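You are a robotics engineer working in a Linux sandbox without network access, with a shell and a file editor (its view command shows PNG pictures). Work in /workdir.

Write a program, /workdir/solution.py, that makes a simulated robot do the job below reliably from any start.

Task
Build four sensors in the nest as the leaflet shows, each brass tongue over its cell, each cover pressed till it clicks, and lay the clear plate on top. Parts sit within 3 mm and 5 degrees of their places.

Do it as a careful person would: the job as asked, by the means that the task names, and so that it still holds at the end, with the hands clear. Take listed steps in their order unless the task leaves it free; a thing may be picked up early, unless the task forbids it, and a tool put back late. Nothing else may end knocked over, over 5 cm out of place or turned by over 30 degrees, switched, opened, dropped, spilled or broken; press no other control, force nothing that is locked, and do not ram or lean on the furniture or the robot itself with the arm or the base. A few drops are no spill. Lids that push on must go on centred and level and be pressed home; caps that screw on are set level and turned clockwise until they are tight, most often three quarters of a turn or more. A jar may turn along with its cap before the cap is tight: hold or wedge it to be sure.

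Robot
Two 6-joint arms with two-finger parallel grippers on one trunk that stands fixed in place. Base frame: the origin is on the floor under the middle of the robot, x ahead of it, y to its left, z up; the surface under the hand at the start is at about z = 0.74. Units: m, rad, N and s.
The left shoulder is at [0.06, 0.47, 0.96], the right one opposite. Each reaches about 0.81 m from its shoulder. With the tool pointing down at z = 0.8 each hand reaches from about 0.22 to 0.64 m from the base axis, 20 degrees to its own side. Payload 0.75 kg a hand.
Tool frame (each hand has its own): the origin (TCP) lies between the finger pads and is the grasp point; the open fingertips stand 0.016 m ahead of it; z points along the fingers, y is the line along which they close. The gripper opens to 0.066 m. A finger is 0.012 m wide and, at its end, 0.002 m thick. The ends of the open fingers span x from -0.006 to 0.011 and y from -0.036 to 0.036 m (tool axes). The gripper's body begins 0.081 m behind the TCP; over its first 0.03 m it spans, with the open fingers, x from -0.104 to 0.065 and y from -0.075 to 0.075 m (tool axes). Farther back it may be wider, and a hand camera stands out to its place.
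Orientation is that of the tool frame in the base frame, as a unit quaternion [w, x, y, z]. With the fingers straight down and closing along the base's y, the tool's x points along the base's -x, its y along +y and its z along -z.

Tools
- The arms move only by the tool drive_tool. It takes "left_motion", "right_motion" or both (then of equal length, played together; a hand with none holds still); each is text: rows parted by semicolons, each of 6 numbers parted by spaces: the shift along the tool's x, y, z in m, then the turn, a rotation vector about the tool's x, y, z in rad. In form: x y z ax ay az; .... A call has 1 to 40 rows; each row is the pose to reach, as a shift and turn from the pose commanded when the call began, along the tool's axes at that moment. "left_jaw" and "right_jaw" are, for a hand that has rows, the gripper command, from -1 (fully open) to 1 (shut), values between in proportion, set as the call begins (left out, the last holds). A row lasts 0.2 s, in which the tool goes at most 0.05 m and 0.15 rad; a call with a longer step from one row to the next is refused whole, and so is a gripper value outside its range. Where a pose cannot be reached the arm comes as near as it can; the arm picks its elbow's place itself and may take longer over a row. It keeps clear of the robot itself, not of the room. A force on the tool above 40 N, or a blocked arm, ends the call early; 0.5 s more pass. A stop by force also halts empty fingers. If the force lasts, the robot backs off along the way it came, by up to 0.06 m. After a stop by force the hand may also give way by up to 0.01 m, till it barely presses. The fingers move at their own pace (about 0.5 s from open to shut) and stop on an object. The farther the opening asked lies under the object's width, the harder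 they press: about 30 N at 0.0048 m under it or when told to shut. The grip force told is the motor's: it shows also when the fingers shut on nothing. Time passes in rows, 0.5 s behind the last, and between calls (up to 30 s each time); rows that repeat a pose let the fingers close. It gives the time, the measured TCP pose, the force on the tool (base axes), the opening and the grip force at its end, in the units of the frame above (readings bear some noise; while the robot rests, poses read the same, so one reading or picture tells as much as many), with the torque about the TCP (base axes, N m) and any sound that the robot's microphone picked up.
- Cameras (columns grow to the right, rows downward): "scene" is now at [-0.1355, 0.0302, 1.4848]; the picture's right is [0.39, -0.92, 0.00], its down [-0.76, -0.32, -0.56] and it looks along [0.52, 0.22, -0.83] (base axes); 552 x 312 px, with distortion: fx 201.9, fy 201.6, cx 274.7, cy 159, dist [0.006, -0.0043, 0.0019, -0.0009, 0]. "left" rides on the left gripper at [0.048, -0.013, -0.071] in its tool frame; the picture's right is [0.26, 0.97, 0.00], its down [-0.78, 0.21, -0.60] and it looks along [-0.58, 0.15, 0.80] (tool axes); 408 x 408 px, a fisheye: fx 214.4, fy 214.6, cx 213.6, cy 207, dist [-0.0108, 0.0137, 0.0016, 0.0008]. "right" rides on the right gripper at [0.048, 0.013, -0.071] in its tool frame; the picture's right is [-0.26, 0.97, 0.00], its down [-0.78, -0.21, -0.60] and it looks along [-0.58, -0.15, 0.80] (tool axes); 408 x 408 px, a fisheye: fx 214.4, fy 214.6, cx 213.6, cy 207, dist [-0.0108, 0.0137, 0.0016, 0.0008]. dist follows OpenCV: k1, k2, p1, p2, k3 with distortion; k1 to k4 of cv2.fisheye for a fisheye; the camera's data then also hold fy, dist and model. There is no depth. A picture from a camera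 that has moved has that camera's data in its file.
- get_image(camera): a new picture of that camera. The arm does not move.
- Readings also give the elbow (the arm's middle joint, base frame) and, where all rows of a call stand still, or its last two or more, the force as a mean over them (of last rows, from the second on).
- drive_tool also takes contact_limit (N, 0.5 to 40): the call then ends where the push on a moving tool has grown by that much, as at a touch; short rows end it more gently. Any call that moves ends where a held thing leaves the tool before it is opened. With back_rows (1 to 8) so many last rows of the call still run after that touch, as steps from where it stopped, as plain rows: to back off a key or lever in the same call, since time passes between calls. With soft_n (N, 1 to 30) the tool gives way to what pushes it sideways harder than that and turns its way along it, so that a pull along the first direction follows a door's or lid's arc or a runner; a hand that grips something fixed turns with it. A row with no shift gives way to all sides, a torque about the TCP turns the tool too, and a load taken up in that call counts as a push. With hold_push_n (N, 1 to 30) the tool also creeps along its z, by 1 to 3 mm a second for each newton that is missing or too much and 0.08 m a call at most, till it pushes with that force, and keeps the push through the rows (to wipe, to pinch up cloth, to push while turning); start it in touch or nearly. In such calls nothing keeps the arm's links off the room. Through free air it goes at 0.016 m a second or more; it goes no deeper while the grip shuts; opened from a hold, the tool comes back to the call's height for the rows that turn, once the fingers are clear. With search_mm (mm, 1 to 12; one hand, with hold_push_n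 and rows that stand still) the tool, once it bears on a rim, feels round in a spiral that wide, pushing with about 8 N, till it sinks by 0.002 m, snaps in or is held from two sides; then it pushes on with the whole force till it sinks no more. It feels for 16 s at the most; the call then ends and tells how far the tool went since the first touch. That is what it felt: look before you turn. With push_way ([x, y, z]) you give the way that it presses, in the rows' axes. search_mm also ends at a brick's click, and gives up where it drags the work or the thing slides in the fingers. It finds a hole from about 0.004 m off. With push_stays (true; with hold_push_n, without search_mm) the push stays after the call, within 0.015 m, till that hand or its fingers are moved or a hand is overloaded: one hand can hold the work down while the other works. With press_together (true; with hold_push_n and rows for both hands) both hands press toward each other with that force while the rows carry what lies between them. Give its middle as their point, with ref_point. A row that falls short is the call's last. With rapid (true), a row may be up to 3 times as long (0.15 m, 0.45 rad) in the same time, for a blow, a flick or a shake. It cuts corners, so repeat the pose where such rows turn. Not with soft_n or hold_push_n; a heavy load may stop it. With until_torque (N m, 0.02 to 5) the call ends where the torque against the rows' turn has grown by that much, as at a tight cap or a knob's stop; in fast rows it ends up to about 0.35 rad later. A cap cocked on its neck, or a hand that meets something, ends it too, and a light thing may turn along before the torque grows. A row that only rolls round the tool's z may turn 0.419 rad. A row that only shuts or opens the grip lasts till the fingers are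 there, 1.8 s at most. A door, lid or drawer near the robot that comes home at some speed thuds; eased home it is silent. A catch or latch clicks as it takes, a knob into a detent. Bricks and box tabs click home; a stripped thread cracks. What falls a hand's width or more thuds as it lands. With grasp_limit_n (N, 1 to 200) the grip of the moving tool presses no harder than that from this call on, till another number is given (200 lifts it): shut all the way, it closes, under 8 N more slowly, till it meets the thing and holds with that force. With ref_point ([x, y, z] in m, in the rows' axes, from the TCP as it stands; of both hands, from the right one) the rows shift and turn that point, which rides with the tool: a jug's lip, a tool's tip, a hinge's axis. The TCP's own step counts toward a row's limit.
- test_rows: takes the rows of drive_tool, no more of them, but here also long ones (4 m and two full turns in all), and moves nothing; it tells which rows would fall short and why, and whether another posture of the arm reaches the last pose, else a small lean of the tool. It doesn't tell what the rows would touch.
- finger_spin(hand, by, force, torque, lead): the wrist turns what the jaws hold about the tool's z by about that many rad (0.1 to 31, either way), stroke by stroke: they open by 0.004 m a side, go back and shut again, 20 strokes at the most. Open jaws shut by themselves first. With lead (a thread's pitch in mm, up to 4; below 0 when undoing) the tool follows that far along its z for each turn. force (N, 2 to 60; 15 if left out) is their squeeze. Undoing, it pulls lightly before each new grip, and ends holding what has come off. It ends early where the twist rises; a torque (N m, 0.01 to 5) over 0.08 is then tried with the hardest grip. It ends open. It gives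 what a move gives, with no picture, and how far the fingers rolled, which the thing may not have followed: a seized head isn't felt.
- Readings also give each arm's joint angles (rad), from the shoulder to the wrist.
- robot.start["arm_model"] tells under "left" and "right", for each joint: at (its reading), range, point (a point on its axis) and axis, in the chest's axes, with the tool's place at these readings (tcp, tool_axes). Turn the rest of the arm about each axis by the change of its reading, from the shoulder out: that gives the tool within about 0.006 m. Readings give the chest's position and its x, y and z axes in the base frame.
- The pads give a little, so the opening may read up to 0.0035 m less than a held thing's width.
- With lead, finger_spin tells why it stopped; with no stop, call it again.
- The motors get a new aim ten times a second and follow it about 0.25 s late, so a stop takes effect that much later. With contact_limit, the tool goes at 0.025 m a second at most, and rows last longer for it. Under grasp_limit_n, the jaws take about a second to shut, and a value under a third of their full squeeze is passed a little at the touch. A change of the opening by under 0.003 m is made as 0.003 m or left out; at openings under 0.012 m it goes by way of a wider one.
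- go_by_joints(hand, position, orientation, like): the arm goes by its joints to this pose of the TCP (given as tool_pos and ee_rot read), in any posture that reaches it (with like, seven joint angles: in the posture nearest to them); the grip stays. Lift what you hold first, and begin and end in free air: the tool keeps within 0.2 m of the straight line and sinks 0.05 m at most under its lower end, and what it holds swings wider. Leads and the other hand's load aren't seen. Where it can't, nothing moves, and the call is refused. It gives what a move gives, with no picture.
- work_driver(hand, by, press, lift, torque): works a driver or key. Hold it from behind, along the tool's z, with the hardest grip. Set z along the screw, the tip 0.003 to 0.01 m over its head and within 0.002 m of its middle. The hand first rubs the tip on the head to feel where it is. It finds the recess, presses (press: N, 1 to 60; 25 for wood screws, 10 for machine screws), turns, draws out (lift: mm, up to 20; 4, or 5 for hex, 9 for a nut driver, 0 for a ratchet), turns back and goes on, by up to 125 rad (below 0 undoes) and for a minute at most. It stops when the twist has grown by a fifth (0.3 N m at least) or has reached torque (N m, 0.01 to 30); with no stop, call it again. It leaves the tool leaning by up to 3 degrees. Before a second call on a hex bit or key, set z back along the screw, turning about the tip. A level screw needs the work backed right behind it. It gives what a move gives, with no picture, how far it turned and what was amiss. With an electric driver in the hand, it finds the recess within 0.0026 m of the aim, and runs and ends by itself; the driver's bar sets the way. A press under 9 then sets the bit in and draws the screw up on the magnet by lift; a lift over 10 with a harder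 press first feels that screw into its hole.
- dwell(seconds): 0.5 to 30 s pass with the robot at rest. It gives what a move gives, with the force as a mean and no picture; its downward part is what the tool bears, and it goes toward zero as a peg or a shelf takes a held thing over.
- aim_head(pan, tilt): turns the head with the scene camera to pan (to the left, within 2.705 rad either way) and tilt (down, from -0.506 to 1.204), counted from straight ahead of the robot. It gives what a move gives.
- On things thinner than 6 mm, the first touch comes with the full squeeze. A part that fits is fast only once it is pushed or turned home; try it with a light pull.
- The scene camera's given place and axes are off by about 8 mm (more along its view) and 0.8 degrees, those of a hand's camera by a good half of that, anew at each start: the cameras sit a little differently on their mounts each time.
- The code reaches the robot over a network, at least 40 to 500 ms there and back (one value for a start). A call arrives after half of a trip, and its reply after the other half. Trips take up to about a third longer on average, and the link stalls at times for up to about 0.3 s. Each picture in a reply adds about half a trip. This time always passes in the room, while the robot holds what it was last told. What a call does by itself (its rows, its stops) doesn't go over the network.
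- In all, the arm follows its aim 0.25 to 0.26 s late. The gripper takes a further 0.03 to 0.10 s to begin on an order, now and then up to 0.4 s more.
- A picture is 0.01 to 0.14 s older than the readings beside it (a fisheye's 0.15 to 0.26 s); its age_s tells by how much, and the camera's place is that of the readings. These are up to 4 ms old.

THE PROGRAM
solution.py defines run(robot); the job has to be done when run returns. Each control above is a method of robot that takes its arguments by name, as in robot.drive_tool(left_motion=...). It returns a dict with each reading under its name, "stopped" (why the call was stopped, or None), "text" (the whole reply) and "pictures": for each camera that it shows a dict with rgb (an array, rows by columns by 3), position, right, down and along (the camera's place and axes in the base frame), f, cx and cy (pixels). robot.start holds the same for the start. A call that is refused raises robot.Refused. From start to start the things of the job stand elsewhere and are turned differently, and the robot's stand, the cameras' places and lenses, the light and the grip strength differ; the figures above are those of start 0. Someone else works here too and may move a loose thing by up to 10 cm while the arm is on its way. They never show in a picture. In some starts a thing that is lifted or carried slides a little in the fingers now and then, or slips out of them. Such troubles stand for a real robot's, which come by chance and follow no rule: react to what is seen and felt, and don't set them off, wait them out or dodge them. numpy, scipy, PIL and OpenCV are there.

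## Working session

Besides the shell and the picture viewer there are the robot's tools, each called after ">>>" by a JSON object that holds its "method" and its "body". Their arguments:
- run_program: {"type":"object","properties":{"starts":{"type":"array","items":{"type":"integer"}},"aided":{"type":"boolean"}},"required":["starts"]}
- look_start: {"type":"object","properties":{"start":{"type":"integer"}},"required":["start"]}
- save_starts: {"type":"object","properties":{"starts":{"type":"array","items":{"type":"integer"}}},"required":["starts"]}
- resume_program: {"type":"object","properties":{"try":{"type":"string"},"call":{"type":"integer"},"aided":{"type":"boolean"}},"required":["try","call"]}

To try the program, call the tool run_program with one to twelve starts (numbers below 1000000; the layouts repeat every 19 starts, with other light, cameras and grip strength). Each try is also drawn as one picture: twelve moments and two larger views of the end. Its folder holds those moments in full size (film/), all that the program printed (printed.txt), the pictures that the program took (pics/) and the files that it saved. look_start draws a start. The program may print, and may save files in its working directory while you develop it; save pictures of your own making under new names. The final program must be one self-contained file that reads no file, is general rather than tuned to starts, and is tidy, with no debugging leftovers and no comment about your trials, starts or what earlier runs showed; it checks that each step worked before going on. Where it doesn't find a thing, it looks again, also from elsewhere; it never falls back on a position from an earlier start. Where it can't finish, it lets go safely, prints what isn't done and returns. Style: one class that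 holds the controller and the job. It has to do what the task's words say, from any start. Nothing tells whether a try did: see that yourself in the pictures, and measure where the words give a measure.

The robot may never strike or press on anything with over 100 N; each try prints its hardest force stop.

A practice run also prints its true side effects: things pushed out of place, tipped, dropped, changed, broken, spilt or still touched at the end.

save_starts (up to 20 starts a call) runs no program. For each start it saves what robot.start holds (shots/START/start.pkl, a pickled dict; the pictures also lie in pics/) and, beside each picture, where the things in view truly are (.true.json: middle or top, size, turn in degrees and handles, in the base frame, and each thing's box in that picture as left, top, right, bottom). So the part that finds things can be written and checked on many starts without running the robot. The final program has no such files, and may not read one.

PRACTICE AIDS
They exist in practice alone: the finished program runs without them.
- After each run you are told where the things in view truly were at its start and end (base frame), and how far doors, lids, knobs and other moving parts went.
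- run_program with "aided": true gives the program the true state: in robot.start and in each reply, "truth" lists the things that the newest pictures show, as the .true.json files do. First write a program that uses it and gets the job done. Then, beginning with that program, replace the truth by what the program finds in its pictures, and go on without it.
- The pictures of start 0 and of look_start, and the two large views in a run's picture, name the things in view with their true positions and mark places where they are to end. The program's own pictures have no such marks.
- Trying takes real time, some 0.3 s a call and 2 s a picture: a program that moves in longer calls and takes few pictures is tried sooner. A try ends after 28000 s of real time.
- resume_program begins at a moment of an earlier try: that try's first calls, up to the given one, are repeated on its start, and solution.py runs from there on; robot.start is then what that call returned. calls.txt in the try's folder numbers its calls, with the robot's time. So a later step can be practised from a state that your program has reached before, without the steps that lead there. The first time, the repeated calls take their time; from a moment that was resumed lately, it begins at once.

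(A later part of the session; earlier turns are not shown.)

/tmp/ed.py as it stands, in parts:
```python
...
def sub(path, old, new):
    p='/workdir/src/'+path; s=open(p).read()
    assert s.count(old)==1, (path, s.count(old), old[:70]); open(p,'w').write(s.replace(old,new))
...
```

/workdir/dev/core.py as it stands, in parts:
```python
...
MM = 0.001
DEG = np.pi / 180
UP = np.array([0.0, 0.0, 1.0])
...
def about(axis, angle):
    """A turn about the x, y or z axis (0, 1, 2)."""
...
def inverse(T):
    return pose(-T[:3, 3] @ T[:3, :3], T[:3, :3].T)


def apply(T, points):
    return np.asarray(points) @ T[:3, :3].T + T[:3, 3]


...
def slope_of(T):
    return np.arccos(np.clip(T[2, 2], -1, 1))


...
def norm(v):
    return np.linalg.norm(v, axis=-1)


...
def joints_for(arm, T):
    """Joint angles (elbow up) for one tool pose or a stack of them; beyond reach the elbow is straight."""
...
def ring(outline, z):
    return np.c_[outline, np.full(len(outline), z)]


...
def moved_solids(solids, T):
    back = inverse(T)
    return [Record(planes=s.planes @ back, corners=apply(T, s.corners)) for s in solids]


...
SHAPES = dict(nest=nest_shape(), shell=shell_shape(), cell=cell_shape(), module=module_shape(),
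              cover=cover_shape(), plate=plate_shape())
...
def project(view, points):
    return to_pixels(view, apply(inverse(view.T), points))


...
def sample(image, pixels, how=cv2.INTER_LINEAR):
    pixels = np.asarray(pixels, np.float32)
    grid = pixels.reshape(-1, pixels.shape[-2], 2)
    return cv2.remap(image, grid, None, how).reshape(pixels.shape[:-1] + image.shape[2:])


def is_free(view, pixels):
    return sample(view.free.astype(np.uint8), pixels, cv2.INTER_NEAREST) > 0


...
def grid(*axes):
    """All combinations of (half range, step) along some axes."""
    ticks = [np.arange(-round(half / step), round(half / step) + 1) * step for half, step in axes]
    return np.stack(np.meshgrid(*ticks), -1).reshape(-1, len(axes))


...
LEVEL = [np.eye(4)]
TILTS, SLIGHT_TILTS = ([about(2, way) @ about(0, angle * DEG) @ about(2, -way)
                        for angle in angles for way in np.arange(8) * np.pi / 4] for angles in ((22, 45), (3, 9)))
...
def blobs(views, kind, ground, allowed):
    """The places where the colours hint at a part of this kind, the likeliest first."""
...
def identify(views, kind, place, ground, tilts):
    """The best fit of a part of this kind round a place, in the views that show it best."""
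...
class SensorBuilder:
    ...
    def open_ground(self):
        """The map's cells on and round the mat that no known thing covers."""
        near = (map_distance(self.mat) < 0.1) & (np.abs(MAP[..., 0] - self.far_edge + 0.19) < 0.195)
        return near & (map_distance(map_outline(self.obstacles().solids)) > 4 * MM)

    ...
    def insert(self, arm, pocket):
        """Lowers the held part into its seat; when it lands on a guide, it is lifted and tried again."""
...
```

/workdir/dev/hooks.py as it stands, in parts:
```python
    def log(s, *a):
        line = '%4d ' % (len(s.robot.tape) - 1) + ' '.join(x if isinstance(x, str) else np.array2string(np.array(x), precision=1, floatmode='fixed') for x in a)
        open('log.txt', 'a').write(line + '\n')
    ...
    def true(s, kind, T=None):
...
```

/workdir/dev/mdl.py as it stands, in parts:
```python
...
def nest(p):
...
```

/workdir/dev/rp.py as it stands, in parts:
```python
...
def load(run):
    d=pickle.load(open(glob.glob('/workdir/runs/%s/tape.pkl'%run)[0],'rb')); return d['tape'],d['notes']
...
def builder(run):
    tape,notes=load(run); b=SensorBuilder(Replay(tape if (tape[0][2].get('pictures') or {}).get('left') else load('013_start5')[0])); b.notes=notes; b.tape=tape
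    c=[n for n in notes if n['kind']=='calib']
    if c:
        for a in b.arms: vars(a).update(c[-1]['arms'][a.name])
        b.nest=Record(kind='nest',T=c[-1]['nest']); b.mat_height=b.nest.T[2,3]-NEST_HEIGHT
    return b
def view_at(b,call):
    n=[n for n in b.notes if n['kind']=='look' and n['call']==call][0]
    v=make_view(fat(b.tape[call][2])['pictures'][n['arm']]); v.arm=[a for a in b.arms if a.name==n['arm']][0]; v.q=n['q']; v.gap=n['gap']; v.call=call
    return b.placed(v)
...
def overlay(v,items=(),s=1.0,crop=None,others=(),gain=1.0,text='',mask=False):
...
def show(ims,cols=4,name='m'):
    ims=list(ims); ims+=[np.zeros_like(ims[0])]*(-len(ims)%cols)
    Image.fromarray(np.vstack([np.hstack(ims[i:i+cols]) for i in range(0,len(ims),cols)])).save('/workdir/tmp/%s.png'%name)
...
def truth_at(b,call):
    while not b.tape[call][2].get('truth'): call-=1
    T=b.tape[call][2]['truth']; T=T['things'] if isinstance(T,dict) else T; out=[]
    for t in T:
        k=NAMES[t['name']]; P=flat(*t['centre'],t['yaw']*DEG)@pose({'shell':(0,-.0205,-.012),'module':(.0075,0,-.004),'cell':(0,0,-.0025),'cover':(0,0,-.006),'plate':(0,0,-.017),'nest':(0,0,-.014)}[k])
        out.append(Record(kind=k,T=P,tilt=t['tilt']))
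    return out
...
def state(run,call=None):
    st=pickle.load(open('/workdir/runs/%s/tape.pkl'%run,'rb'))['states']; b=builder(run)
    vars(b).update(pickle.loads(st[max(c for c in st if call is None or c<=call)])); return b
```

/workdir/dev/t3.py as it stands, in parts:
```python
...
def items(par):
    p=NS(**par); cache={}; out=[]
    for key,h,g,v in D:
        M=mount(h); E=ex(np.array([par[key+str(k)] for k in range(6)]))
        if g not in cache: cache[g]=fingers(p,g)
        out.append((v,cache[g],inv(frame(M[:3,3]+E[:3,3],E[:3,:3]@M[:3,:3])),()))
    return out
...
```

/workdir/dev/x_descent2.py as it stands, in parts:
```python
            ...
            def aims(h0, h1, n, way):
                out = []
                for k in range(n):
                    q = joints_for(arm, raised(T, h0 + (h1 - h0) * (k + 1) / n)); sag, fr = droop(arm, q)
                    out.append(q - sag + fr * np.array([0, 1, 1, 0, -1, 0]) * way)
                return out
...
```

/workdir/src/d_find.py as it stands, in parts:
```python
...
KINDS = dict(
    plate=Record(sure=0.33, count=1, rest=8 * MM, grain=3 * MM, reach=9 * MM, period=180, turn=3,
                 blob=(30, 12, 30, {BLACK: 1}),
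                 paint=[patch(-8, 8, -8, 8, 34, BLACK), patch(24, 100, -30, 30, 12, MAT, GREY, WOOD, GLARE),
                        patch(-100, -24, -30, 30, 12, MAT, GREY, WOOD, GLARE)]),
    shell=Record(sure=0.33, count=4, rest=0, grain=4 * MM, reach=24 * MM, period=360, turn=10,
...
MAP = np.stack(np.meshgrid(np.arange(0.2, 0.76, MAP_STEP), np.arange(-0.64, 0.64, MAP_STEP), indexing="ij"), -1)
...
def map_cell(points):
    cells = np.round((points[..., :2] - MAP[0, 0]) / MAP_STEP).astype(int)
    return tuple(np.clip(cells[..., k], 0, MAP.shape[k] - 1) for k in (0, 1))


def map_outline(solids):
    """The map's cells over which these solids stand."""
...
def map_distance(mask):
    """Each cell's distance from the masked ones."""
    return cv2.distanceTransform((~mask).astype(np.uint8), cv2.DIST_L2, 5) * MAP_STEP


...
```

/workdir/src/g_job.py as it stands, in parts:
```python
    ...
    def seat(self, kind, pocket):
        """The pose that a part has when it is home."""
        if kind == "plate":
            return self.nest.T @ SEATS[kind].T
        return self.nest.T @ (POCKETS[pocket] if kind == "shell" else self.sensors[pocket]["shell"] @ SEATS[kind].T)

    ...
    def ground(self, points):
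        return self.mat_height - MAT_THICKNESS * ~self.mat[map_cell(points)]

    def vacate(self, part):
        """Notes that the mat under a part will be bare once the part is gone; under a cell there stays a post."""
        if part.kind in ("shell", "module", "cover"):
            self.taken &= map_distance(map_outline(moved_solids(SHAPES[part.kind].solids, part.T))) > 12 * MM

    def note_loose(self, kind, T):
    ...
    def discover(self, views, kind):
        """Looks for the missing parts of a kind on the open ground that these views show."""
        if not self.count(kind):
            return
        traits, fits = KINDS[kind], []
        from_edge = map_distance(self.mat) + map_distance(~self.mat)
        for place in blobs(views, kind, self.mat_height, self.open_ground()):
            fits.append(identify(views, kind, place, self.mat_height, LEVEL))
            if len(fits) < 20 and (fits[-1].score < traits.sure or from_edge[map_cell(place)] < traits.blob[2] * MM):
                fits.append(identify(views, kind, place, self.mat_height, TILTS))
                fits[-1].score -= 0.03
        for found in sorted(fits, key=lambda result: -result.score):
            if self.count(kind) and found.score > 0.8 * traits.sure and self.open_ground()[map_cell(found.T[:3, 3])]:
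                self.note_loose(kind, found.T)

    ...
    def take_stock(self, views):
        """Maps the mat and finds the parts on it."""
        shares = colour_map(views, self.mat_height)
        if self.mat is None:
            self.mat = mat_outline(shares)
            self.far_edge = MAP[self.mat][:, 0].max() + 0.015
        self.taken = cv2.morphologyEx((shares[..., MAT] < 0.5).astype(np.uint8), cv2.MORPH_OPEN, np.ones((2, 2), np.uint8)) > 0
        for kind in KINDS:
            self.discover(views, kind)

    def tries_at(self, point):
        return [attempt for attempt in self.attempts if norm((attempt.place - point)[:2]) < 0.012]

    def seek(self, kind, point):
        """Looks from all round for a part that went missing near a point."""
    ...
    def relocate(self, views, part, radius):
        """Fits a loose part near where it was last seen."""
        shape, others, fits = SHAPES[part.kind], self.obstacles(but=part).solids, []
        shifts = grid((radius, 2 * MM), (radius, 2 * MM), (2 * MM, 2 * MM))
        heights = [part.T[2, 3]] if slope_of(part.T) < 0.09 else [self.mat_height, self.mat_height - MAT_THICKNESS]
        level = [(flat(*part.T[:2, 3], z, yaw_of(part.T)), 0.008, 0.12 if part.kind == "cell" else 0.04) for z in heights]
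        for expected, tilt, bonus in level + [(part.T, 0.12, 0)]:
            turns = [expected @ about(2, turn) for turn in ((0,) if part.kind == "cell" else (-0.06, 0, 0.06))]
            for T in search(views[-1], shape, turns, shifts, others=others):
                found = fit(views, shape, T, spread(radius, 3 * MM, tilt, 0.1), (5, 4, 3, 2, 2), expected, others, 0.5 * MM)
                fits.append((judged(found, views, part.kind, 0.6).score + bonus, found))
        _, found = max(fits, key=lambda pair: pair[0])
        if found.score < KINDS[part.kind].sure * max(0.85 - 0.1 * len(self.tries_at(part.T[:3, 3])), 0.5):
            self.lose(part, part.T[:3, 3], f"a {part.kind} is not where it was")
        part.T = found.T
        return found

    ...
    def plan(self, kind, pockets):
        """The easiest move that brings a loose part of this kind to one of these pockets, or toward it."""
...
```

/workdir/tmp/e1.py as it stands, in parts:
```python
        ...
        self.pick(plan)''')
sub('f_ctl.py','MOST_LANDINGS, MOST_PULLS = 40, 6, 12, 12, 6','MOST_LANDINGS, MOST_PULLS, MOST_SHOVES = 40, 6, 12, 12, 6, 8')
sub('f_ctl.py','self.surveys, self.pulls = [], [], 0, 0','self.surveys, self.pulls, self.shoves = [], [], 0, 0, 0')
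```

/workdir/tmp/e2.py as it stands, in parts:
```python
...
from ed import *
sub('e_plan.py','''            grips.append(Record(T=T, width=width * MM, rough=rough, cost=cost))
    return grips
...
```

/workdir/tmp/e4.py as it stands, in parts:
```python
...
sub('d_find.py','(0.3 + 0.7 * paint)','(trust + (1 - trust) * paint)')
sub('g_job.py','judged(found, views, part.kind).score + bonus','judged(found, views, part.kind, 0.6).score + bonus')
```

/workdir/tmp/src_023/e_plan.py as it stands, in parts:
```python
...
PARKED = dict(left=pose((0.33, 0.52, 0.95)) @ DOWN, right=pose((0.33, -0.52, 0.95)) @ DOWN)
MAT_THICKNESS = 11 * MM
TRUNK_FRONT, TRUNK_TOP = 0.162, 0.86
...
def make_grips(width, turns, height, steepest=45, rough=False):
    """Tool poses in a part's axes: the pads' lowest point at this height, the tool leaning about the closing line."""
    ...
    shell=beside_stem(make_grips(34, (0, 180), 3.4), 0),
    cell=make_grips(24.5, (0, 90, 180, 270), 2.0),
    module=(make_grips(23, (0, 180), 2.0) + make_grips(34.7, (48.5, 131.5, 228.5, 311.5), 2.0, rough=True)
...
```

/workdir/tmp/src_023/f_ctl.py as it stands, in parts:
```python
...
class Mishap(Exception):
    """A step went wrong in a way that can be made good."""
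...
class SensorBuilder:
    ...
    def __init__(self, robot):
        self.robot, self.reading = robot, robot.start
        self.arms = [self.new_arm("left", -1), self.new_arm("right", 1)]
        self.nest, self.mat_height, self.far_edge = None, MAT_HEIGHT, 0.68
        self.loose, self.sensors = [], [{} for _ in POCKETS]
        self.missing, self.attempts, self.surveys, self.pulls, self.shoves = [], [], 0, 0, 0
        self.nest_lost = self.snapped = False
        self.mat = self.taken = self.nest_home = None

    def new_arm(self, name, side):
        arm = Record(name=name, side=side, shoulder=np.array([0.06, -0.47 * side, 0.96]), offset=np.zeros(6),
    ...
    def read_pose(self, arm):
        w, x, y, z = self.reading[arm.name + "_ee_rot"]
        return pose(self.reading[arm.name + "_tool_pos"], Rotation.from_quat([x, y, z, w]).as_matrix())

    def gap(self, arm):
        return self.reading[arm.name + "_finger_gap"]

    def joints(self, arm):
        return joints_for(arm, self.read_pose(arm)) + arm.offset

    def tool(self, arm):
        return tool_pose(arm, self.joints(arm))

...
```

```bash
cd /workdir; for s in 38 39 40 43 47 49 52 55; do echo "== $s"; grep -E "DROP|truth|FOUND|RESURVEY|MISHAP" runs/024_start$s/log.txt | awk '$1>70' | grep -v "MISHAP dropped" | cut -c1-110 | uniq -f1 | head -24; done
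```

```text
== 38
 104 DROP shell [476.4 380.9 789.5] nest [350.2 -17.6  23.0]
 116   truth shell [403.0  83.0 777.0] tilt 0 foot 765
 116 FOUND shell [476.2 381.1 752.2] yaw 88 slope 1
 385 DROP cell [ 439.0 -195.0  826.3] nest [-225.6   21.7   60.3]
 397   truth cell [ 451.0 -167.0  753.0] tilt 180 foot 751
 397   truth cell [424.0  66.0 777.0] tilt 0 foot 775
 397   truth cell [426.0 -28.0 777.0] tilt 0 foot 775
 397 FOUND cell [ 449.3 -172.8  749.6] yaw 0 slope 0
 428 MISHAP a cell is not where it was gaps [65.7 35.0]
 437   truth cell [ 446.0 -147.0  763.0] tilt 90 foot 746
 437   truth cell [491.0   9.0 777.0] tilt 180 foot 775
 437   truth cell [424.0  66.0 777.0] tilt 0 foot 775
 437   truth cell [426.0 -28.0 777.0] tilt 0 foot 775
 437 RESURVEY
 467 FOUND plate [566.9 300.9 757.5] yaw 90 slope 0
 467 FOUND cover [ 512.7 -281.7  750.5] yaw 90 slope 0
 467 FOUND cover [ 583.5 -284.8  750.1] yaw 90 slope 0
 467 FOUND cover [ 512.5 -136.9  748.1] yaw 131 slope 2
 467   truth module [425.0  -4.0 779.0] tilt 0 foot 775
 467 FOUND module [ 392.1 -127.9  750.1] yaw 91 slope 0
 467 FOUND module [340.0 -80.0 749.0] yaw 2 slope 0
 467 FOUND module [306.8  68.8 750.9] yaw -22 slope 0
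 467   truth cell [ 446.0 -147.0  763.0] tilt 90 foot 746
 467   truth cell [491.0   9.0 777.0] tilt 180 foot 775
== 39
  94 DROP shell [328.5 293.2 787.3] nest [ 173.1 -274.1   22.6]
 106   truth shell [427.0  59.0 777.0] tilt 0 foot 765
 106 FOUND shell [328.3 294.0 748.9] yaw -93 slope 0
 323 DROP cell [ 459.7 -217.5  822.3] nest [  7.3 228.2  58.1]
 335   truth cell [ 451.0 -207.0  753.0] tilt 180 foot 751
 335   truth cell [533.0 -36.0 777.0] tilt 0 foot 775
 335 FOUND cell [ 464.0 -202.0  747.0] yaw -1 slope 0
 373 DROP cell [ 466.3 -174.8  824.8] nest [  3.0 183.8  62.6]
 385   truth cell [439.0 -30.0 777.0] tilt 0 foot 775
 385   truth cell [533.0 -36.0 777.0] tilt 0 foot 775
 411 RESURVEY
 441 FOUND plate [587.6 333.8 755.2] yaw 90 slope 0
 441   truth cover [ 521.0 -353.0  753.0] tilt 26 foot 740
 441 FOUND cover [ 549.6 -166.7  746.9] yaw 75 slope 0
 441 FOUND cover [ 605.7 -251.5  748.2] yaw 91 slope 1
 441 FOUND cover [ 537.6 -345.2  744.9] yaw -179 slope 25
 441   truth module [ 303.0 -207.0  757.0] tilt 54 foot 738
 441   truth module [508.0 -34.0 779.0] tilt 0 foot 775
 441 FOUND module [ 443.4 -364.8  737.2] yaw 94 slope 0
 441 FOUND module [319.2  83.2 747.2] yaw -51 slope 0
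 441 FOUND module [ 315.2 -202.8  744.5] yaw -179 slope 53
 441   truth cell [410.0  41.0 777.0] tilt 0 foot 775
 441   truth cell [439.0 -30.0 777.0] tilt 0 foot 775
 441   truth cell [533.0 -36.0 777.0] tilt 0 foot 775
== 40
  96 DROP shell [406.3 293.8 788.5] nest [-314.6  -18.1   24.1]
 108   truth shell [369.0  32.0 777.0] tilt 0 foot 765
 108 FOUND shell [406.4 292.7 750.1] yaw -85 slope 0
 378 DROP cell [ 400.2 -237.3  823.5] nest [216.7 -20.9  59.3]
 390   truth cell [390.0 -81.0 777.0] tilt 0 foot 775
 390   truth cell [ 406.0 -234.0  758.0] tilt 26 foot 748
 390   truth cell [456.0  49.0 777.0] tilt 0 foot 775
 390 FOUND cell [ 403.0 -240.1  751.6] yaw 0 slope 0
 421 MISHAP a cell is not where it was gaps [65.8 35.0]
 430   truth cell [390.0 -81.0 777.0] tilt 0 foot 775
 430   truth cell [ 406.0 -234.0  758.0] tilt 25 foot 748
 430   truth cell [391.0  14.0 777.0] tilt 0 foot 775
 430   truth cell [456.0  49.0 777.0] tilt 0 foot 775
 430 FOUND cell [ 403.3 -238.9  747.2] yaw 0 slope 0
 433 MISHAP a cell is not where it was gaps [65.8 35.0]
 442   truth cell [390.0 -81.0 777.0] tilt 0 foot 775
 442   truth cell [ 406.0 -234.0  758.0] tilt 25 foot 748
 442   truth cell [391.0  14.0 777.0] tilt 0 foot 775
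 442   truth cell [456.0  49.0 777.0] tilt 0 foot 775
 442 FOUND cell [ 403.2 -239.0  749.3] yaw 0 slope 0
 456 MISHAP the grip on a cell missed gaps [65.8 65.8]
 456 RESURVEY
 487 FOUND plate [535.8 249.0 757.0] yaw 89 slope 2
 487   truth cover [456.0  32.0 779.0] tilt 0 foot 773
== 43
  94 DROP shell [424.0 208.2 791.2] nest [204.6  22.2  24.8]
 106   truth shell [403.0  47.0 777.0] tilt 0 foot 765
 106 FOUND shell [424.1 208.0 751.6] yaw -84 slope 0
 118 MISHAP stopped in row 4 (left hand): the held thing left the tool gaps [ 0.0 66.1]
 128   truth shell [403.0  47.0 777.0] tilt 0 foot 765
 128 FOUND shell [321.3 239.1 751.1] yaw -95 slope 0
 335 DROP cell [ 442.7 -160.6  827.5] nest [-166.2   21.1   61.5]
 347   truth cell [ 454.0 -148.0  753.0] tilt 180 foot 751
 347   truth cell [429.0 -64.0 777.0] tilt 0 foot 775
 347 FOUND cell [ 451.0 -143.7  750.1] yaw 0 slope 0
 385 DROP cell [ 444.5 -199.7  828.0] nest [-205.4   19.6   62.7]
 397   truth cell [ 454.0 -148.0  753.0] tilt 180 foot 751
 397   truth cell [493.0 -27.0 777.0] tilt 0 foot 775
 397   truth cell [429.0 -64.0 777.0] tilt 0 foot 775
 397 FOUND cell [ 447.0 -200.2  750.2] yaw 0 slope 0
 438 DROP cell [ 452.1 -144.0  788.5] nest [-148.5    9.9   22.8]
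 450   truth cell [ 454.0 -148.0  753.0] tilt 180 foot 751
 450   truth cell [424.0  31.0 777.0] tilt 0 foot 775
 450   truth cell [493.0 -27.0 777.0] tilt 0 foot 775
 450   truth cell [429.0 -63.0 777.0] tilt 0 foot 775
 450 FOUND cell [ 451.8 -144.3  750.5] yaw 0 slope 0
== 47
  80 MISHAP a shell is not where it was gaps [44.1 66.1]
  89 FOUND shell [454.2 160.4 747.9] yaw 80 slope 0
 101 DROP shell [456.7 160.1 786.0] nest [ 49.7 251.4  21.4]
 113   truth shell [352.0 -34.0 777.0] tilt 0 foot 765
 113   truth shell [342.0 376.0 753.0] tilt 23 foot 725
 113 FOUND shell [456.0 161.0 748.7] yaw 80 slope 0
 322 DROP cover [ 508.2 -341.3  821.8] nest [ 122.5 -248.8   58.1]
 334 FOUND cover [ 507.6 -342.5  747.3] yaw 88 slope 0
 388 DROP cell [ 432.7 -297.6  822.6] nest [  44.1 -208.5   59.0]
 400   truth cell [333.0 -55.0 777.0] tilt 0 foot 775
 400   truth cell [ 428.0 -328.0  760.0] tilt 148 foot 749
 400 FOUND cell [ 430.1 -327.7  753.7] yaw -6 slope 32
 439 DROP cell [ 434.4 -275.2  791.6] nest [  46.1 -185.7   28.8]
 451   truth cell [333.0 -55.0 777.0] tilt 0 foot 775
 451   truth cell [ 428.0 -327.0  759.0] tilt 149 foot 749
 451   truth cell [ 365.0 -123.0  777.0] tilt 0 foot 775
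 451 FOUND cell [ 433.6 -276.4  755.8] yaw 0 slope 0
 495 MISHAP the cell needs another grip gaps [65.7 35.0]
 510 MISHAP the grip on a cell missed gaps [65.7 65.7]
 519   truth cell [333.0 -55.0 777.0] tilt 0 foot 775
 519   truth cell [ 459.0 -126.0  777.0] tilt 0 foot 775
 519   truth cell [ 424.0 -327.0  763.0] tilt 90 foot 747
 519   truth cell [ 365.0 -123.0  777.0] tilt 0 foot 775
 519 RESURVEY
== 49
  90 DROP shell [328.8 198.6 789.5] nest [ 130.5 -176.7   22.9]
 102   truth shell [401.0  75.0 777.0] tilt 0 foot 765
 102   truth shell [422.0 441.0 762.0] tilt 17 foot 739
 102 FOUND shell [328.9 199.3 751.2] yaw -108 slope 0
 348 DROP cell [ 435.2 -249.2  824.8] nest [ -4.1 263.8  58.4]
 360   truth cell [414.0 -13.0 777.0] tilt 0 foot 775
 360   truth cell [ 438.0 -219.0  760.0] tilt 40 foot 749
 360   truth cell [508.0 -18.0 777.0] tilt 0 foot 775
 360 FOUND cell [ 434.5 -220.8  757.1] yaw 8 slope 42
 435 DROP cell [ 444.4 -195.8  832.3] nest [ -9.2 209.4  67.3]
 447   truth cell [414.0 -13.0 777.0] tilt 0 foot 775
 447   truth cell [382.0  55.0 777.0] tilt 0 foot 775
 447   truth cell [ 459.0 -165.0  753.0] tilt 180 foot 751
 447   truth cell [508.0 -18.0 777.0] tilt 0 foot 775
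 447 FOUND cell [ 457.5 -168.6  750.4] yaw 0 slope 0
 490 DROP module [ 300.2 -195.4  787.2] nest [133.5 218.3  20.8]
 502   truth module [483.0 -16.0 779.0] tilt 0 foot 775
 502 FOUND module [ 298.6 -195.1  750.7] yaw -178 slope 0
== 52
  94 DROP shell [322.2 184.5 787.2] nest [248.8 144.8  22.0]
 106   truth shell [ 513.0 -111.0  777.0] tilt 0 foot 765
 106 FOUND shell [322.2 184.8 748.9] yaw -69 slope 0
 323 DROP cell [ 440.6 -225.9  824.3] nest [-159.8   20.6   59.6]
 335   truth cell [ 439.0 -224.0  758.0] tilt 26 foot 750
 335   truth cell [ 426.0 -128.0  777.0] tilt 0 foot 775
 335 FOUND cell [ 441.7 -227.6  750.1] yaw 0 slope 0
 338 MISHAP a cell is not where it was gaps [65.9 34.9]
 347   truth cell [ 439.0 -224.0  758.0] tilt 26 foot 750
 347   truth cell [ 426.0 -128.0  777.0] tilt 0 foot 775
 347 FOUND cell [ 440.7 -227.2  749.4] yaw -2 slope 0
 399 DROP cell [ 455.1 -385.9  824.4] nest [-318.5    3.7   58.5]
 411   truth cell [ 439.0 -223.0  758.0] tilt 25 foot 750
 411   truth cell [428.0 -34.0 777.0] tilt 0 foot 775
 411   truth cell [ 426.0 -128.0  777.0] tilt 0 foot 775
 411 FOUND cell [ 455.2 -386.3  749.2] yaw 0 slope 0
 455 DROP cell [ 442.1 -224.8  785.7] nest [-157.9   18.3   20.8]
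 468   truth cell [ 441.0 -220.0  757.0] tilt 18 foot 750
 468   truth cell [428.0 -34.0 777.0] tilt 0 foot 775
 468   truth cell [ 426.0 -128.0  777.0] tilt 0 foot 775
 468   truth cell [491.0 -93.0 777.0] tilt 0 foot 775
 468 FOUND cell [ 442.3 -222.7  746.4] yaw 0 slope 0
== 55
  94 DROP shell [311.3  90.4 788.3] nest [ 51.1 152.0  22.6]
 106   truth shell [412.0  87.0 777.0] tilt 0 foot 765
 106 FOUND shell [310.5  91.0 750.5] yaw -172 slope 1
 348 DROP cell [ 439.5 -180.4  825.3] nest [-220.6   21.8   60.7]
 360   truth cell [ 447.0 -158.0  753.0] tilt 180 foot 751
 360   truth cell [498.0  11.0 777.0] tilt 0 foot 775
 360   truth cell [431.0 -25.0 777.0] tilt 0 foot 775
 360 FOUND cell [ 444.6 -159.6  751.2] yaw 0 slope 0
 402 MISHAP the cell needs another grip gaps [65.8 34.9]
 418 MISHAP the fingers were held up gaps [65.8 34.3]
 432 DROP cell [436.8 -98.7 829.2] nest [-138.0   24.5   65.6]
 444 FOUND cell [438.4 -99.8 749.2] yaw 0 slope 0
 478 DROP cell [336.5  53.2 787.9] nest [ 13.6 125.8  25.0]
 490   truth cell [432.0  70.0 777.0] tilt 180 foot 775
 490   truth cell [498.0  11.0 777.0] tilt 0 foot 775
 490   truth cell [431.0 -25.0 777.0] tilt 0 foot 775
 490 FOUND cell [337.2  51.2 752.7] yaw 0 slope 0
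 590 MISHAP the module does not sit right gaps [65.8 65.8]
```

```bash
cd /workdir && cat > tmp/q.py <<'E'
import sys; sys.path.insert(0,'/workdir/dev')
from rp import *
ims=[]
for run in ('024_start43','024_start39','024_start49','024_start55'):
    b=builder(run); got={0:[],180:[]}
    N=[n for n in b.notes if n['kind']=='fit' and n['what']=='cell' and n['how']=='relocate']
    for n in N:
        tr=[t for t in truth_at(b,n['view']) if t.kind=='cell' and norm((t.T[:3,3]-n['T'][:3,3])[:2])<.015]
        if tr and tr[0].tilt in got: got[tr[0].tilt].append(n)
    for tilt in got:
        for n in (got[tilt][1::2]*2)[:2]:
            ims.append(overlay(view_at(b,n['view']),[],4,(apply(n['T'],UP*.005),35),text='%s %d tilt %d'%(run[4:],n['view'],tilt),gain=1.3))
show(ims,4)
E
python3 tmp/q.py
```

```text
(no output)
```

View /workdir/tmp/m.png

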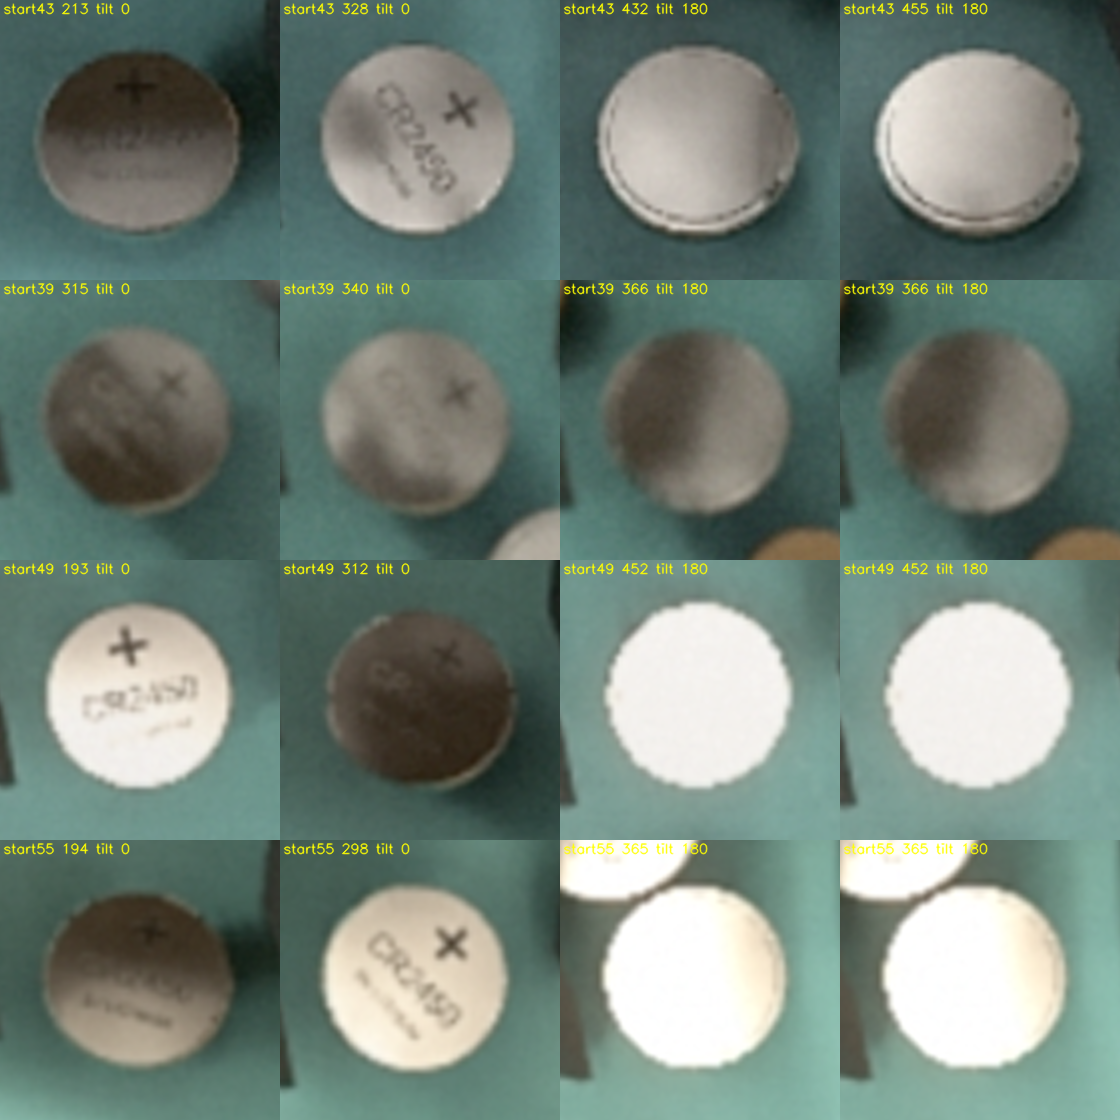

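```bash
cd /workdir && python3 - <<'E'
import glob,json,collections
C=collections.Counter()
for f in glob.glob('shots/*/pics/*scene*.true.json'):
    d=json.load(open(f)); d=d['things'] if isinstance(d,dict) else d
    for t in d: C[(t['name'],10*round(t.get('tilt',0)/10))]+=1
print(sorted(C.items()))
E
cat > tmp/q.py <<'E'
import sys,os; sys.path.insert(0,'/workdir/dev')
from rp import *
out=[]
for f in sorted(glob.glob('/workdir/runs/02[234]_*/tape.pkl')):
    run=f.split('/')[-2]; b=builder(run)
    for n in b.notes:
        if n['kind']=='fit' and n['what']=='cell' and n['score']>.4:
            tr=[t for t in truth_at(b,n['view']) if t.kind=='cell' and norm((t.T[:3,3]-n['T'][:3,3])[:2])<.015]
            if not tr or 10<tr[0].tilt<170: continue
            v=view_at(b,n['view']); P=apply(n['T'],ring(grid((12,.4),(12,.4)),5)*MM); px=project(v,P)
            out.append(dict(run=run,call=n['view'],how=n['how'],flip=tr[0].tilt>90,d=norm(v.T[:3,3]-n['T'][:3,3]),patch=sample(v.rgb,px,cv2.INTER_CUBIC).reshape(61,61,3),free=is_free(v,px).reshape(61,61)))
pickle.dump(out,open('/workdir/tmp/faces.pkl','wb')); print(len(out),sum(o['flip'] for o in out))
E
python3 tmp/q.py
```

```text
[(('button cell', 0), 76), (('radio module', 0), 70), (('radio module', 30), 1), (('radio module', 40), 3), (('radio module', 50), 1), (('radio module', 60), 1), (('sensor nest', 0), 19), (('sensor shell', 0), 68), (('sensor shell', 10), 1), (('sensor shell', 20), 6), (('sensor shell', 30), 1), (('snap cover', 0), 36), (('snap cover', 20), 2), (('weight plate', 0), 19)]
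792 35
```

```bash
cd /workdir && cat > tmp/q.py <<'E'
import sys,os; sys.path.insert(0,'/workdir/dev')
from rp import *
D=pickle.load(open('/workdir/tmp/faces.pkl','rb'))
G=grid((12,.4),(12,.4)).reshape(61,61,2); R=norm(G)
def measure(o):
    g=cv2.GaussianBlur(o['patch'].astype(np.float32).mean(-1),(0,0),.8)+15
    hat=cv2.morphologyEx(g,cv2.MORPH_CLOSE,cv2.getStructuringElement(cv2.MORPH_ELLIPSE,(7,7)))/g-1
    m=(R<8.8)&(cv2.erode(o['free'].astype(np.uint8),np.ones((5,5)))>0)
    s=cv2.GaussianBlur(hat*m,(0,0),2.0)
    good=m&(g<245)&(g>50)
    return s.max(), good.sum()/(R<8.8).sum()
for o in D: o['s'],o['good']=measure(o)
for how in ('relocate','held','laid'):
  for flip in (False,True):
    S=[o for o in D if o['how']==how and o['flip']==flip]
    for name,T in (('all',S),('good',[o for o in S if o['good']>.85])):
        if T: print(how,flip,name,len(T),np.percentile([o['s'] for o in T],[0,2,10,50,90,100]))
U=sorted([o for o in D if not o['flip'] and o['how']!='held'],key=lambda o:o['s'])[:24]; F=sorted([o for o in D if o['flip']],key=lambda o:-o['s'])[:24]
ims=[]
for o in U+F:
    im=cv2.resize(o['patch'],(122,122)); cv2.putText(im,'%.3f %s %d'%(o['s'],o['how'][0],o['d']*1e3),(1,10),0,.38,(255,0,255),1); ims.append(im)
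show(ims,8)
E
python3 tmp/q.py
```

```text
relocate False all 241 [0.0042 0.0076 0.069  0.1915 0.4042 0.5831]
relocate False good 145 [0.0246 0.0478 0.0797 0.1929 0.4118 0.562 ]
relocate True all 14 [0.0019 0.0023 0.0034 0.0045 0.0162 0.0574]
relocate True good 7 [0.0035 0.0035 0.0036 0.0048 0.0116 0.0206]
held False all 320 [0.0018 0.0029 0.0051 0.1452 0.3819 0.5788]
held False good 125 [0.0055 0.0327 0.0549 0.2749 0.429  0.5788]
held True all 13 [0.0019 0.0019 0.002  0.0045 0.0459 0.0524]
held True good 1 [0.0043 0.0043 0.0043 0.0043 0.0043 0.0043]
laid False all 196 [0.0023 0.0035 0.0128 0.1434 0.2635 0.5463]
laid False good 140 [0.0103 0.0549 0.0887 0.1622 0.2747 0.5463]
laid True all 8 [0.0029 0.0031 0.0038 0.0059 0.0239 0.0518]
laid True good 4 [0.0041 0.0043 0.0048 0.0084 0.0115 0.012 ]
```

View /workdir/tmp/m.png

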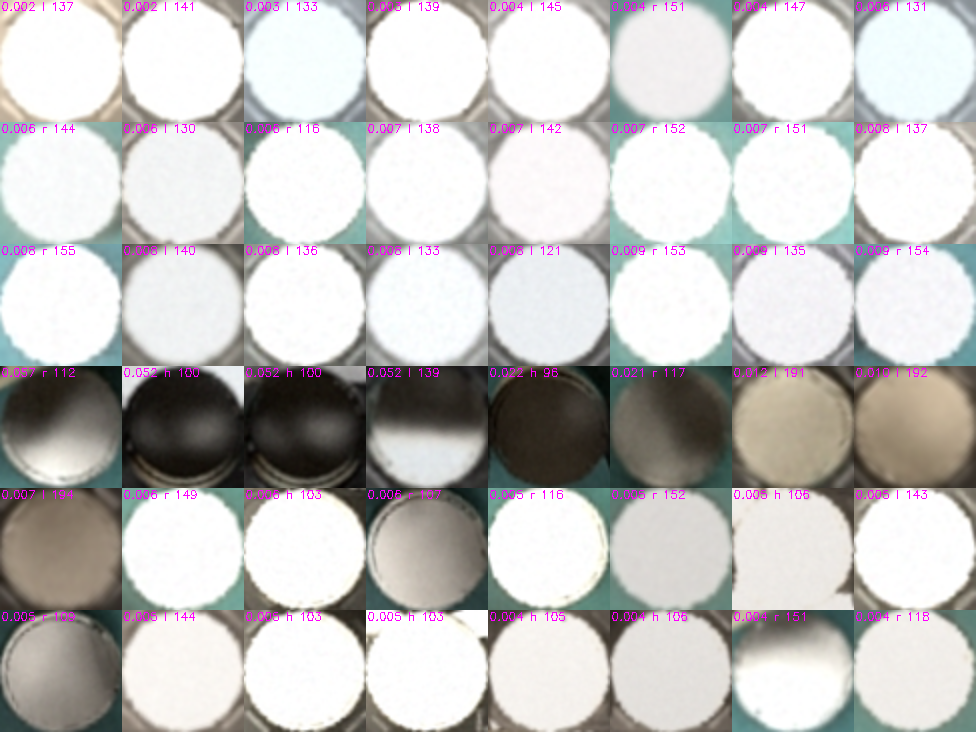

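```bash
cd /workdir && cat > dev/tseek.py <<'E'
"""python3 dev/tseek.py RUN:CALL:KIND ... : identify candidates on the views of the seek that ended at CALL"""
import sys; sys.path.insert(0,'/workdir/dev')
from rp import *
import core
ims=[]
EDGE=[about(2,w)@about(0,np.pi/2)@about(2,-w) for w in np.arange(16)*np.pi/8]
for a in sys.argv[1:]:
    run,c,kind=a.split(':'); c=int(c); b=state(run,c)
    V=[view_at(b,n['call']) for n in b.notes if n['kind']=='look' and c-9<=n['call']<=c]
    tr=[t for t in truth_at(b,c) if t.kind==kind and 3<t.tilt<177]
    for t in tr:
        p=t.T[:3,3]+UP*.0025; b.loose=[q for q in b.loose if norm(q.T[:3,3]-p)>.012]
        P=blobs(V,kind,b.mat_height,b.open_ground()); place=min(P,key=lambda q:norm(q-p))
        print(a,'truth',p,t.tilt,'blob miss %.0f of %d'%(norm((place-p)[:2])*1e3,len(P)),len(V))
        for name,tilts in (('level',LEVEL),('tilts',TILTS),('edge',EDGE)):
            f=identify(V,kind,place,b.mat_height,tilts); print('   ',name,'%.2f'%f.score,apply(f.T,UP*.0025),'slope %d'%(slope_of(f.T)/DEG))
        for v in V[-4:]: ims.append(overlay(v,[(SHAPES[kind],f.T)] if 0 else [],4,(p,25),text=run[4:],gain=1.2))
show(ims,8)
E
python3 dev/tseek.py 024_start40:390:cell 024_start52:335:cell 024_start52:468:cell 024_start47:519:cell 024_start38:437:cell 024_start49:360:cell
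```

```text
024_start40:390:cell truth [ 0.406 -0.234  0.758] 26 blob miss 10 of 14 4
    level 0.52 [ 0.403  -0.24    0.7541] slope 0
    tilts 0.61 [ 0.4033 -0.2398  0.7549] slope 25
    edge 0.15 [ 0.3985 -0.24    0.7676] slope 85
024_start52:335:cell truth [ 0.439 -0.224  0.758] 26 blob miss 6 of 14 4
    level 0.54 [ 0.4417 -0.2276  0.7526] slope 0
    tilts 0.70 [ 0.4413 -0.2279  0.7553] slope 26
    edge 0.34 [ 0.4489 -0.2246  0.7482] slope 61
024_start52:468:cell truth [ 0.441 -0.22   0.757] 18 blob miss 4 of 14 4
    level 0.77 [ 0.4423 -0.2227  0.7489] slope 0
    tilts 0.79 [ 0.4422 -0.2232  0.7524] slope 17
    edge 0.00 [ 0.4396 -0.2315  0.7566] slope 89
024_start47:519:cell truth [ 0.424 -0.327  0.763] 90 blob miss 12 of 14 4
    level 0.23 [ 0.4354 -0.3336  0.7408] slope 0
    tilts 0.40 [ 0.4349 -0.3368  0.7359] slope 33
    edge 0.00 [ 0.4234 -0.3233  0.7558] slope 92
024_start38:437:cell truth [ 0.446 -0.147  0.763] 90 blob miss 8 of 14 5
    level 0.27 [ 0.4387 -0.1458  0.7525] slope 0
    tilts 0.41 [ 0.4372 -0.147   0.7646] slope 36
    edge 0.00 [ 0.4313 -0.1491  0.7558] slope 93
024_start49:360:cell truth [ 0.438 -0.219  0.76 ] 40 blob miss 5 of 14 4
    level 0.42 [ 0.4352 -0.2227  0.7541] slope 0
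    tilts 0.57 [ 0.435  -0.2223  0.7589] slope 42
    edge 0.00 [ 0.4323 -0.2114  0.7645] slope 97
```

View /workdir/tmp/m.png

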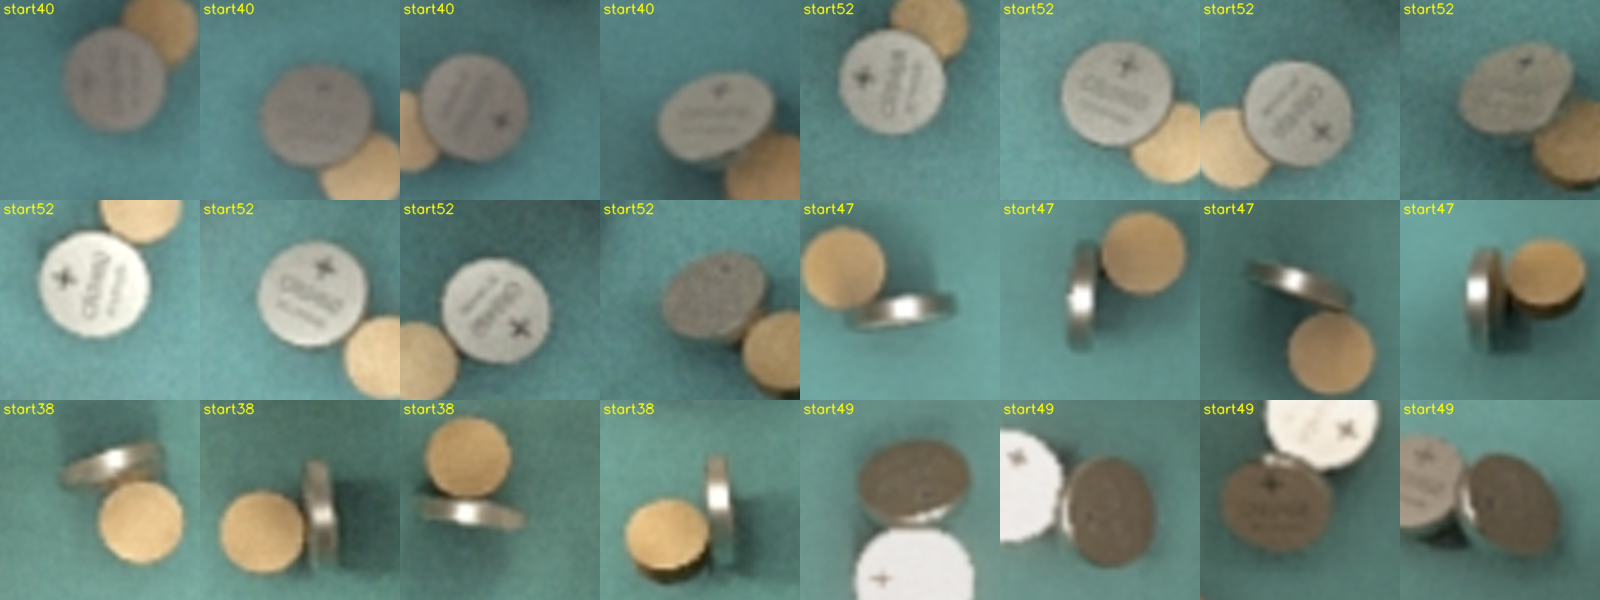

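```bash
cd /workdir && cat > tmp/q.py <<'E'
import sys; sys.path.insert(0,'/workdir/dev')
from rp import *
import core
EDGE=[about(2,w)@about(0,np.pi/2)@about(2,-w) for w in np.arange(12)*np.pi/12]
core.judged=lambda r,v,k,trust=0: r
for a in ('024_start47:519','024_start38:437','024_start40:390','024_start43:347'):
    run,c=a.split(':'); c=int(c); b=state(run,c); kind='cell'
    V=[view_at(b,n['call']) for n in b.notes if n['kind']=='look' and c-9<=n['call']<=c]
    tr=[t for t in truth_at(b,c) if t.kind==kind and 3<t.tilt]
    p=tr[0].T[:3,3]+UP*.0025; b.loose=[q for q in b.loose if norm(q.T[:3,3]-p)>.03]
    print(a,p,tr[0].tilt)
    for place in blobs(V,kind,b.mat_height,b.open_ground()):
        f=identify(V,kind,place,b.mat_height,EDGE)
        if f.score>.3 or norm((place-p)[:2])<.03: print('   %.2f'%f.score,apply(f.T,UP*.0025),'slope %d'%(slope_of(f.T)/DEG),'amount %d'%f.amount,'miss %d'%(norm((apply(f.T,UP*.0025)-p)[:2])*1e3))
E
python3 tmp/q.py
```

```text
024_start47:519 [ 0.424 -0.327  0.763] 90
   0.32 [ 0.439  -0.3945  0.7464] slope 115 amount 83 miss 69
   0.39 [ 0.4337 -0.2114  0.7453] slope 74 amount 75 miss 115
   0.33 [ 0.4321 -0.3242  0.7593] slope 89 amount 76 miss 8
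   0.32 [ 0.6078 -0.1285  0.7687] slope 75 amount 18 miss 270
   0.31 [ 0.2743 -0.1702  0.7498] slope 65 amount 21 miss 216
   0.38 [ 0.263  -0.3196  0.7642] slope 111 amount 22 miss 161
024_start38:437 [ 0.446 -0.147  0.763] 90
   0.47 [ 0.4441 -0.1534  0.7625] slope 89 amount 82 miss 6
   0.35 [ 0.4377 -0.3219  0.7492] slope 136 amount 78 miss 175
   0.34 [ 0.4371 -0.2631  0.7487] slope 140 amount 83 miss 116
   0.31 [ 0.4397 -0.2072  0.7493] slope 125 amount 88 miss 60
   0.33 [0.296  0.0748 0.7734] slope 78 amount 19 miss 267
   0.33 [0.5581 0.1151 0.7524] slope 81 amount 15 miss 285
   0.31 [ 0.2482 -0.2932  0.76  ] slope 86 amount 19 miss 245
   0.32 [ 0.3434 -0.3817  0.7583] slope 91 amount 9 miss 256
   0.49 [0.3218 0.0183 0.7762] slope 97 amount 20 miss 206
   0.42 [ 0.3093 -0.0232  0.7583] slope 87 amount 69 miss 184
024_start40:390 [ 0.406 -0.234  0.758] 26
   0.27 [ 0.4088 -0.2377  0.7447] slope 131 amount 86 miss 4
   0.42 [ 0.3964 -0.3789  0.7449] slope 76 amount 68 miss 145
   0.32 [0.3389 0.0336 0.7717] slope 76 amount 17 miss 275
   0.38 [0.2827 0.0091 0.7712] slope 108 amount 18 miss 272
   0.47 [ 0.2666 -0.0711  0.7489] slope 93 amount 44 miss 214
   0.57 [ 0.3941 -0.438   0.7501] slope 92 amount 18 miss 204
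024_start43:347 [ 0.454 -0.148  0.753] 180
   0.34 [ 0.4529 -0.1454  0.7499] slope 125 amount 83 miss 2
   0.40 [ 0.446  -0.3489  0.7479] slope 126 amount 46 miss 201
   0.24 [ 0.4445 -0.1717  0.7448] slope 106 amount 80 miss 25
   0.36 [0.624  0.1201 0.7546] slope 82 amount 32 miss 317
   0.31 [ 0.6165 -0.3923  0.7625] slope 88 amount 32 miss 293
   0.56 [ 0.5998 -0.1496  0.7893] slope 51 amount 38 miss 145
   0.37 [ 0.6176 -0.36    0.7577] slope 116 amount 38 miss 267
   0.46 [0.3182 0.024  0.7747] slope 96 amount 19 miss 219
```

```bash
cd /workdir && cat > tmp/e5.py <<'E'
import sys; sys.path.insert(0,'/workdir/dev')
from ed import *
sub('g_job.py','''            if len(fits) < 20 and (fits[-1].score < traits.sure or from_edge[map_cell(place)] < traits.blob[2] * MM):''',
'''            may_lean = self.attempts or fits[-1].score < traits.sure or from_edge[map_cell(place)] < traits.blob[2] * MM
            if may_lean and len(fits) < 20:''')
sub('g_job.py','''        heights = [part.T[2, 3]] if slope_of(part.T) < 0.09 else [self.mat_height, self.mat_height - MAT_THICKNESS]
''','''        heights = [part.T[2, 3]] + [self.mat_height, self.mat_height - MAT_THICKNESS] * (slope_of(part.T) > 0.09).item()
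''')
sub('g_job.py','''        return self.mat_height - MAT_THICKNESS * ~self.mat[map_cell(points)]
''','''        """The height of the table, the mat or a cell's post under these points."""
        cells = map_cell(points)
        return self.mat_height - MAT_THICKNESS * ~self.mat[cells] + KINDS["cell"].rest * self.posts[cells]
''')
sub('g_job.py','''        """Notes that the mat under a part will be bare once the part is gone; under a cell there stays a post."""
        if part.kind in ("shell", "module", "cover"):
            self.taken &= map_distance(map_outline(moved_solids(SHAPES[part.kind].solids, part.T))) > 12 * MM
''','''        """Notes that the mat under a part will be bare, but for the posts, once the part is gone."""
        self.taken &= map_distance(map_outline(moved_solids(SHAPES[part.kind].solids, part.T))) > 12 * MM
        self.taken |= self.posts
''')
sub('g_job.py','''        for kind in KINDS:
            self.discover(views, kind)

''','''        for kind in KINDS:
            self.discover(views, kind)
        for part in self.loose:
            if part.kind == "cell" and part.T[2, 3] > self.mat_height + 4 * MM and not self.attempts:
                self.posts |= norm(MAP - part.T[:2, 3]) < POST_RADIUS

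''')
sub('f_ctl.py','''        self.mat = self.taken = self.nest_home = None
''','''        self.mat = self.taken = self.nest_home = None
        self.posts = np.zeros(MAP.shape[:2], bool)
''')
sub('e_plan.py','MAT_THICKNESS = 11 * MM','MAT_THICKNESS, POST_RADIUS = 11 * MM, 11.5 * MM')
sub('e_plan.py','''    cell=make_grips(24.5, (0, 90, 180, 270), 2.0),''','''    cell=make_grips(24.5, range(0, 360, 90), 2.0) + make_grips(24.5, np.arange(0, 360, 30)[np.arange(12) % 3 > 0], 2.0, rough=True),''')
E
python3 tmp/e5.py && cat > dev/x_drop.py <<'E'
    ODDS = dict(shell=.65, cell=.15, module=.3, cover=.3, plate=.2)
    def pick(s, plan):
        if not hasattr(s, 'rng'): s.rng = np.random.default_rng(int(abs(s.arms[0].offset[0]) * 1e7)); s.drops = 0
        s.fuse = None; super().pick(plan)
        if s.drops < 8 and s.rng.random() < s.ODDS[plan.part.kind]: s.fuse = int(s.rng.integers(3, 26))
    def send(s, arm, aims, gap=None):
        if getattr(s, 'fuse', None) and arm.held is not None:
            if s.fuse < len(aims):
                k, s.fuse = s.fuse, None; s.drops += 1
                super().send(arm, aims[:k], gap); part = arm.held; s.fell = (s.tool(arm) @ part.grip)[:3, 3]
                s.log('DROP', part.kind, s.fell * 1e3, 'nest', apply(inverse(s.nest.T), s.fell) * 1e3)
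                super().send(arm, (aims[k:] + aims[-1:])[:2], s.gap(arm) + 4.5 * MM); super().send(arm, [joints_for(arm, arm.command)] * 3, 0.0)
                arm.command, arm.goal, arm.adrift = s.read_pose(arm), s.joints(arm), True
                raise Mishap('dropped')
            s.fuse = max(s.fuse - len(aims), 1)
        return super().send(arm, aims, gap)
    def seek(s, kind, point):
        known = [apply(T, SHAPES[kind].at).mean(0) for T in [p.T for p in s.loose if p.kind == kind] + [s.seat(kind, k) for k, x in enumerate(s.sensors) if kind in x]]
        n = len(s.robot.tape); super().seek(kind, point)
        L = [r['truth'] for _, _, r in s.robot.tape[n:] if r.get('truth')]
        for t in (L[-1] if L else []):
            if kind in t['name'] and all(norm((p - t['centre'])[:2]) > .022 for p in known): s.log('  truth', kind, np.array(t['centre']) * 1e3, 'tilt %d foot %.0f' % (t['tilt'], t['foot_top_z'][0] * 1e3))
E
python3 dev/build.py dev/hooks.py dev/x_drop.py; cat dev/build.py; python3 dev/lint.py
```

```text
1991 lines
import glob,sys,os
core=''.join(open(f).read() for f in sorted(glob.glob('/workdir/src/[a-z]_*.py')))
open('/workdir/dev/core.py','w').write(core)
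if 'final' not in sys.argv:
    w=open('/workdir/dev/wrap.py').read()
    core+=w.replace('#DEVHOOKS',''.join(open(f).read() for f in sys.argv[1:]))
open('/workdir/solution.py','w').write(core); compile(core,'solution.py','exec'); print(len(core.splitlines()),'lines')
unused globals ['run']
unknown self. set() unused methods set() unused attrs set()
long lines [1499, 1738, 1750, 1876]
```

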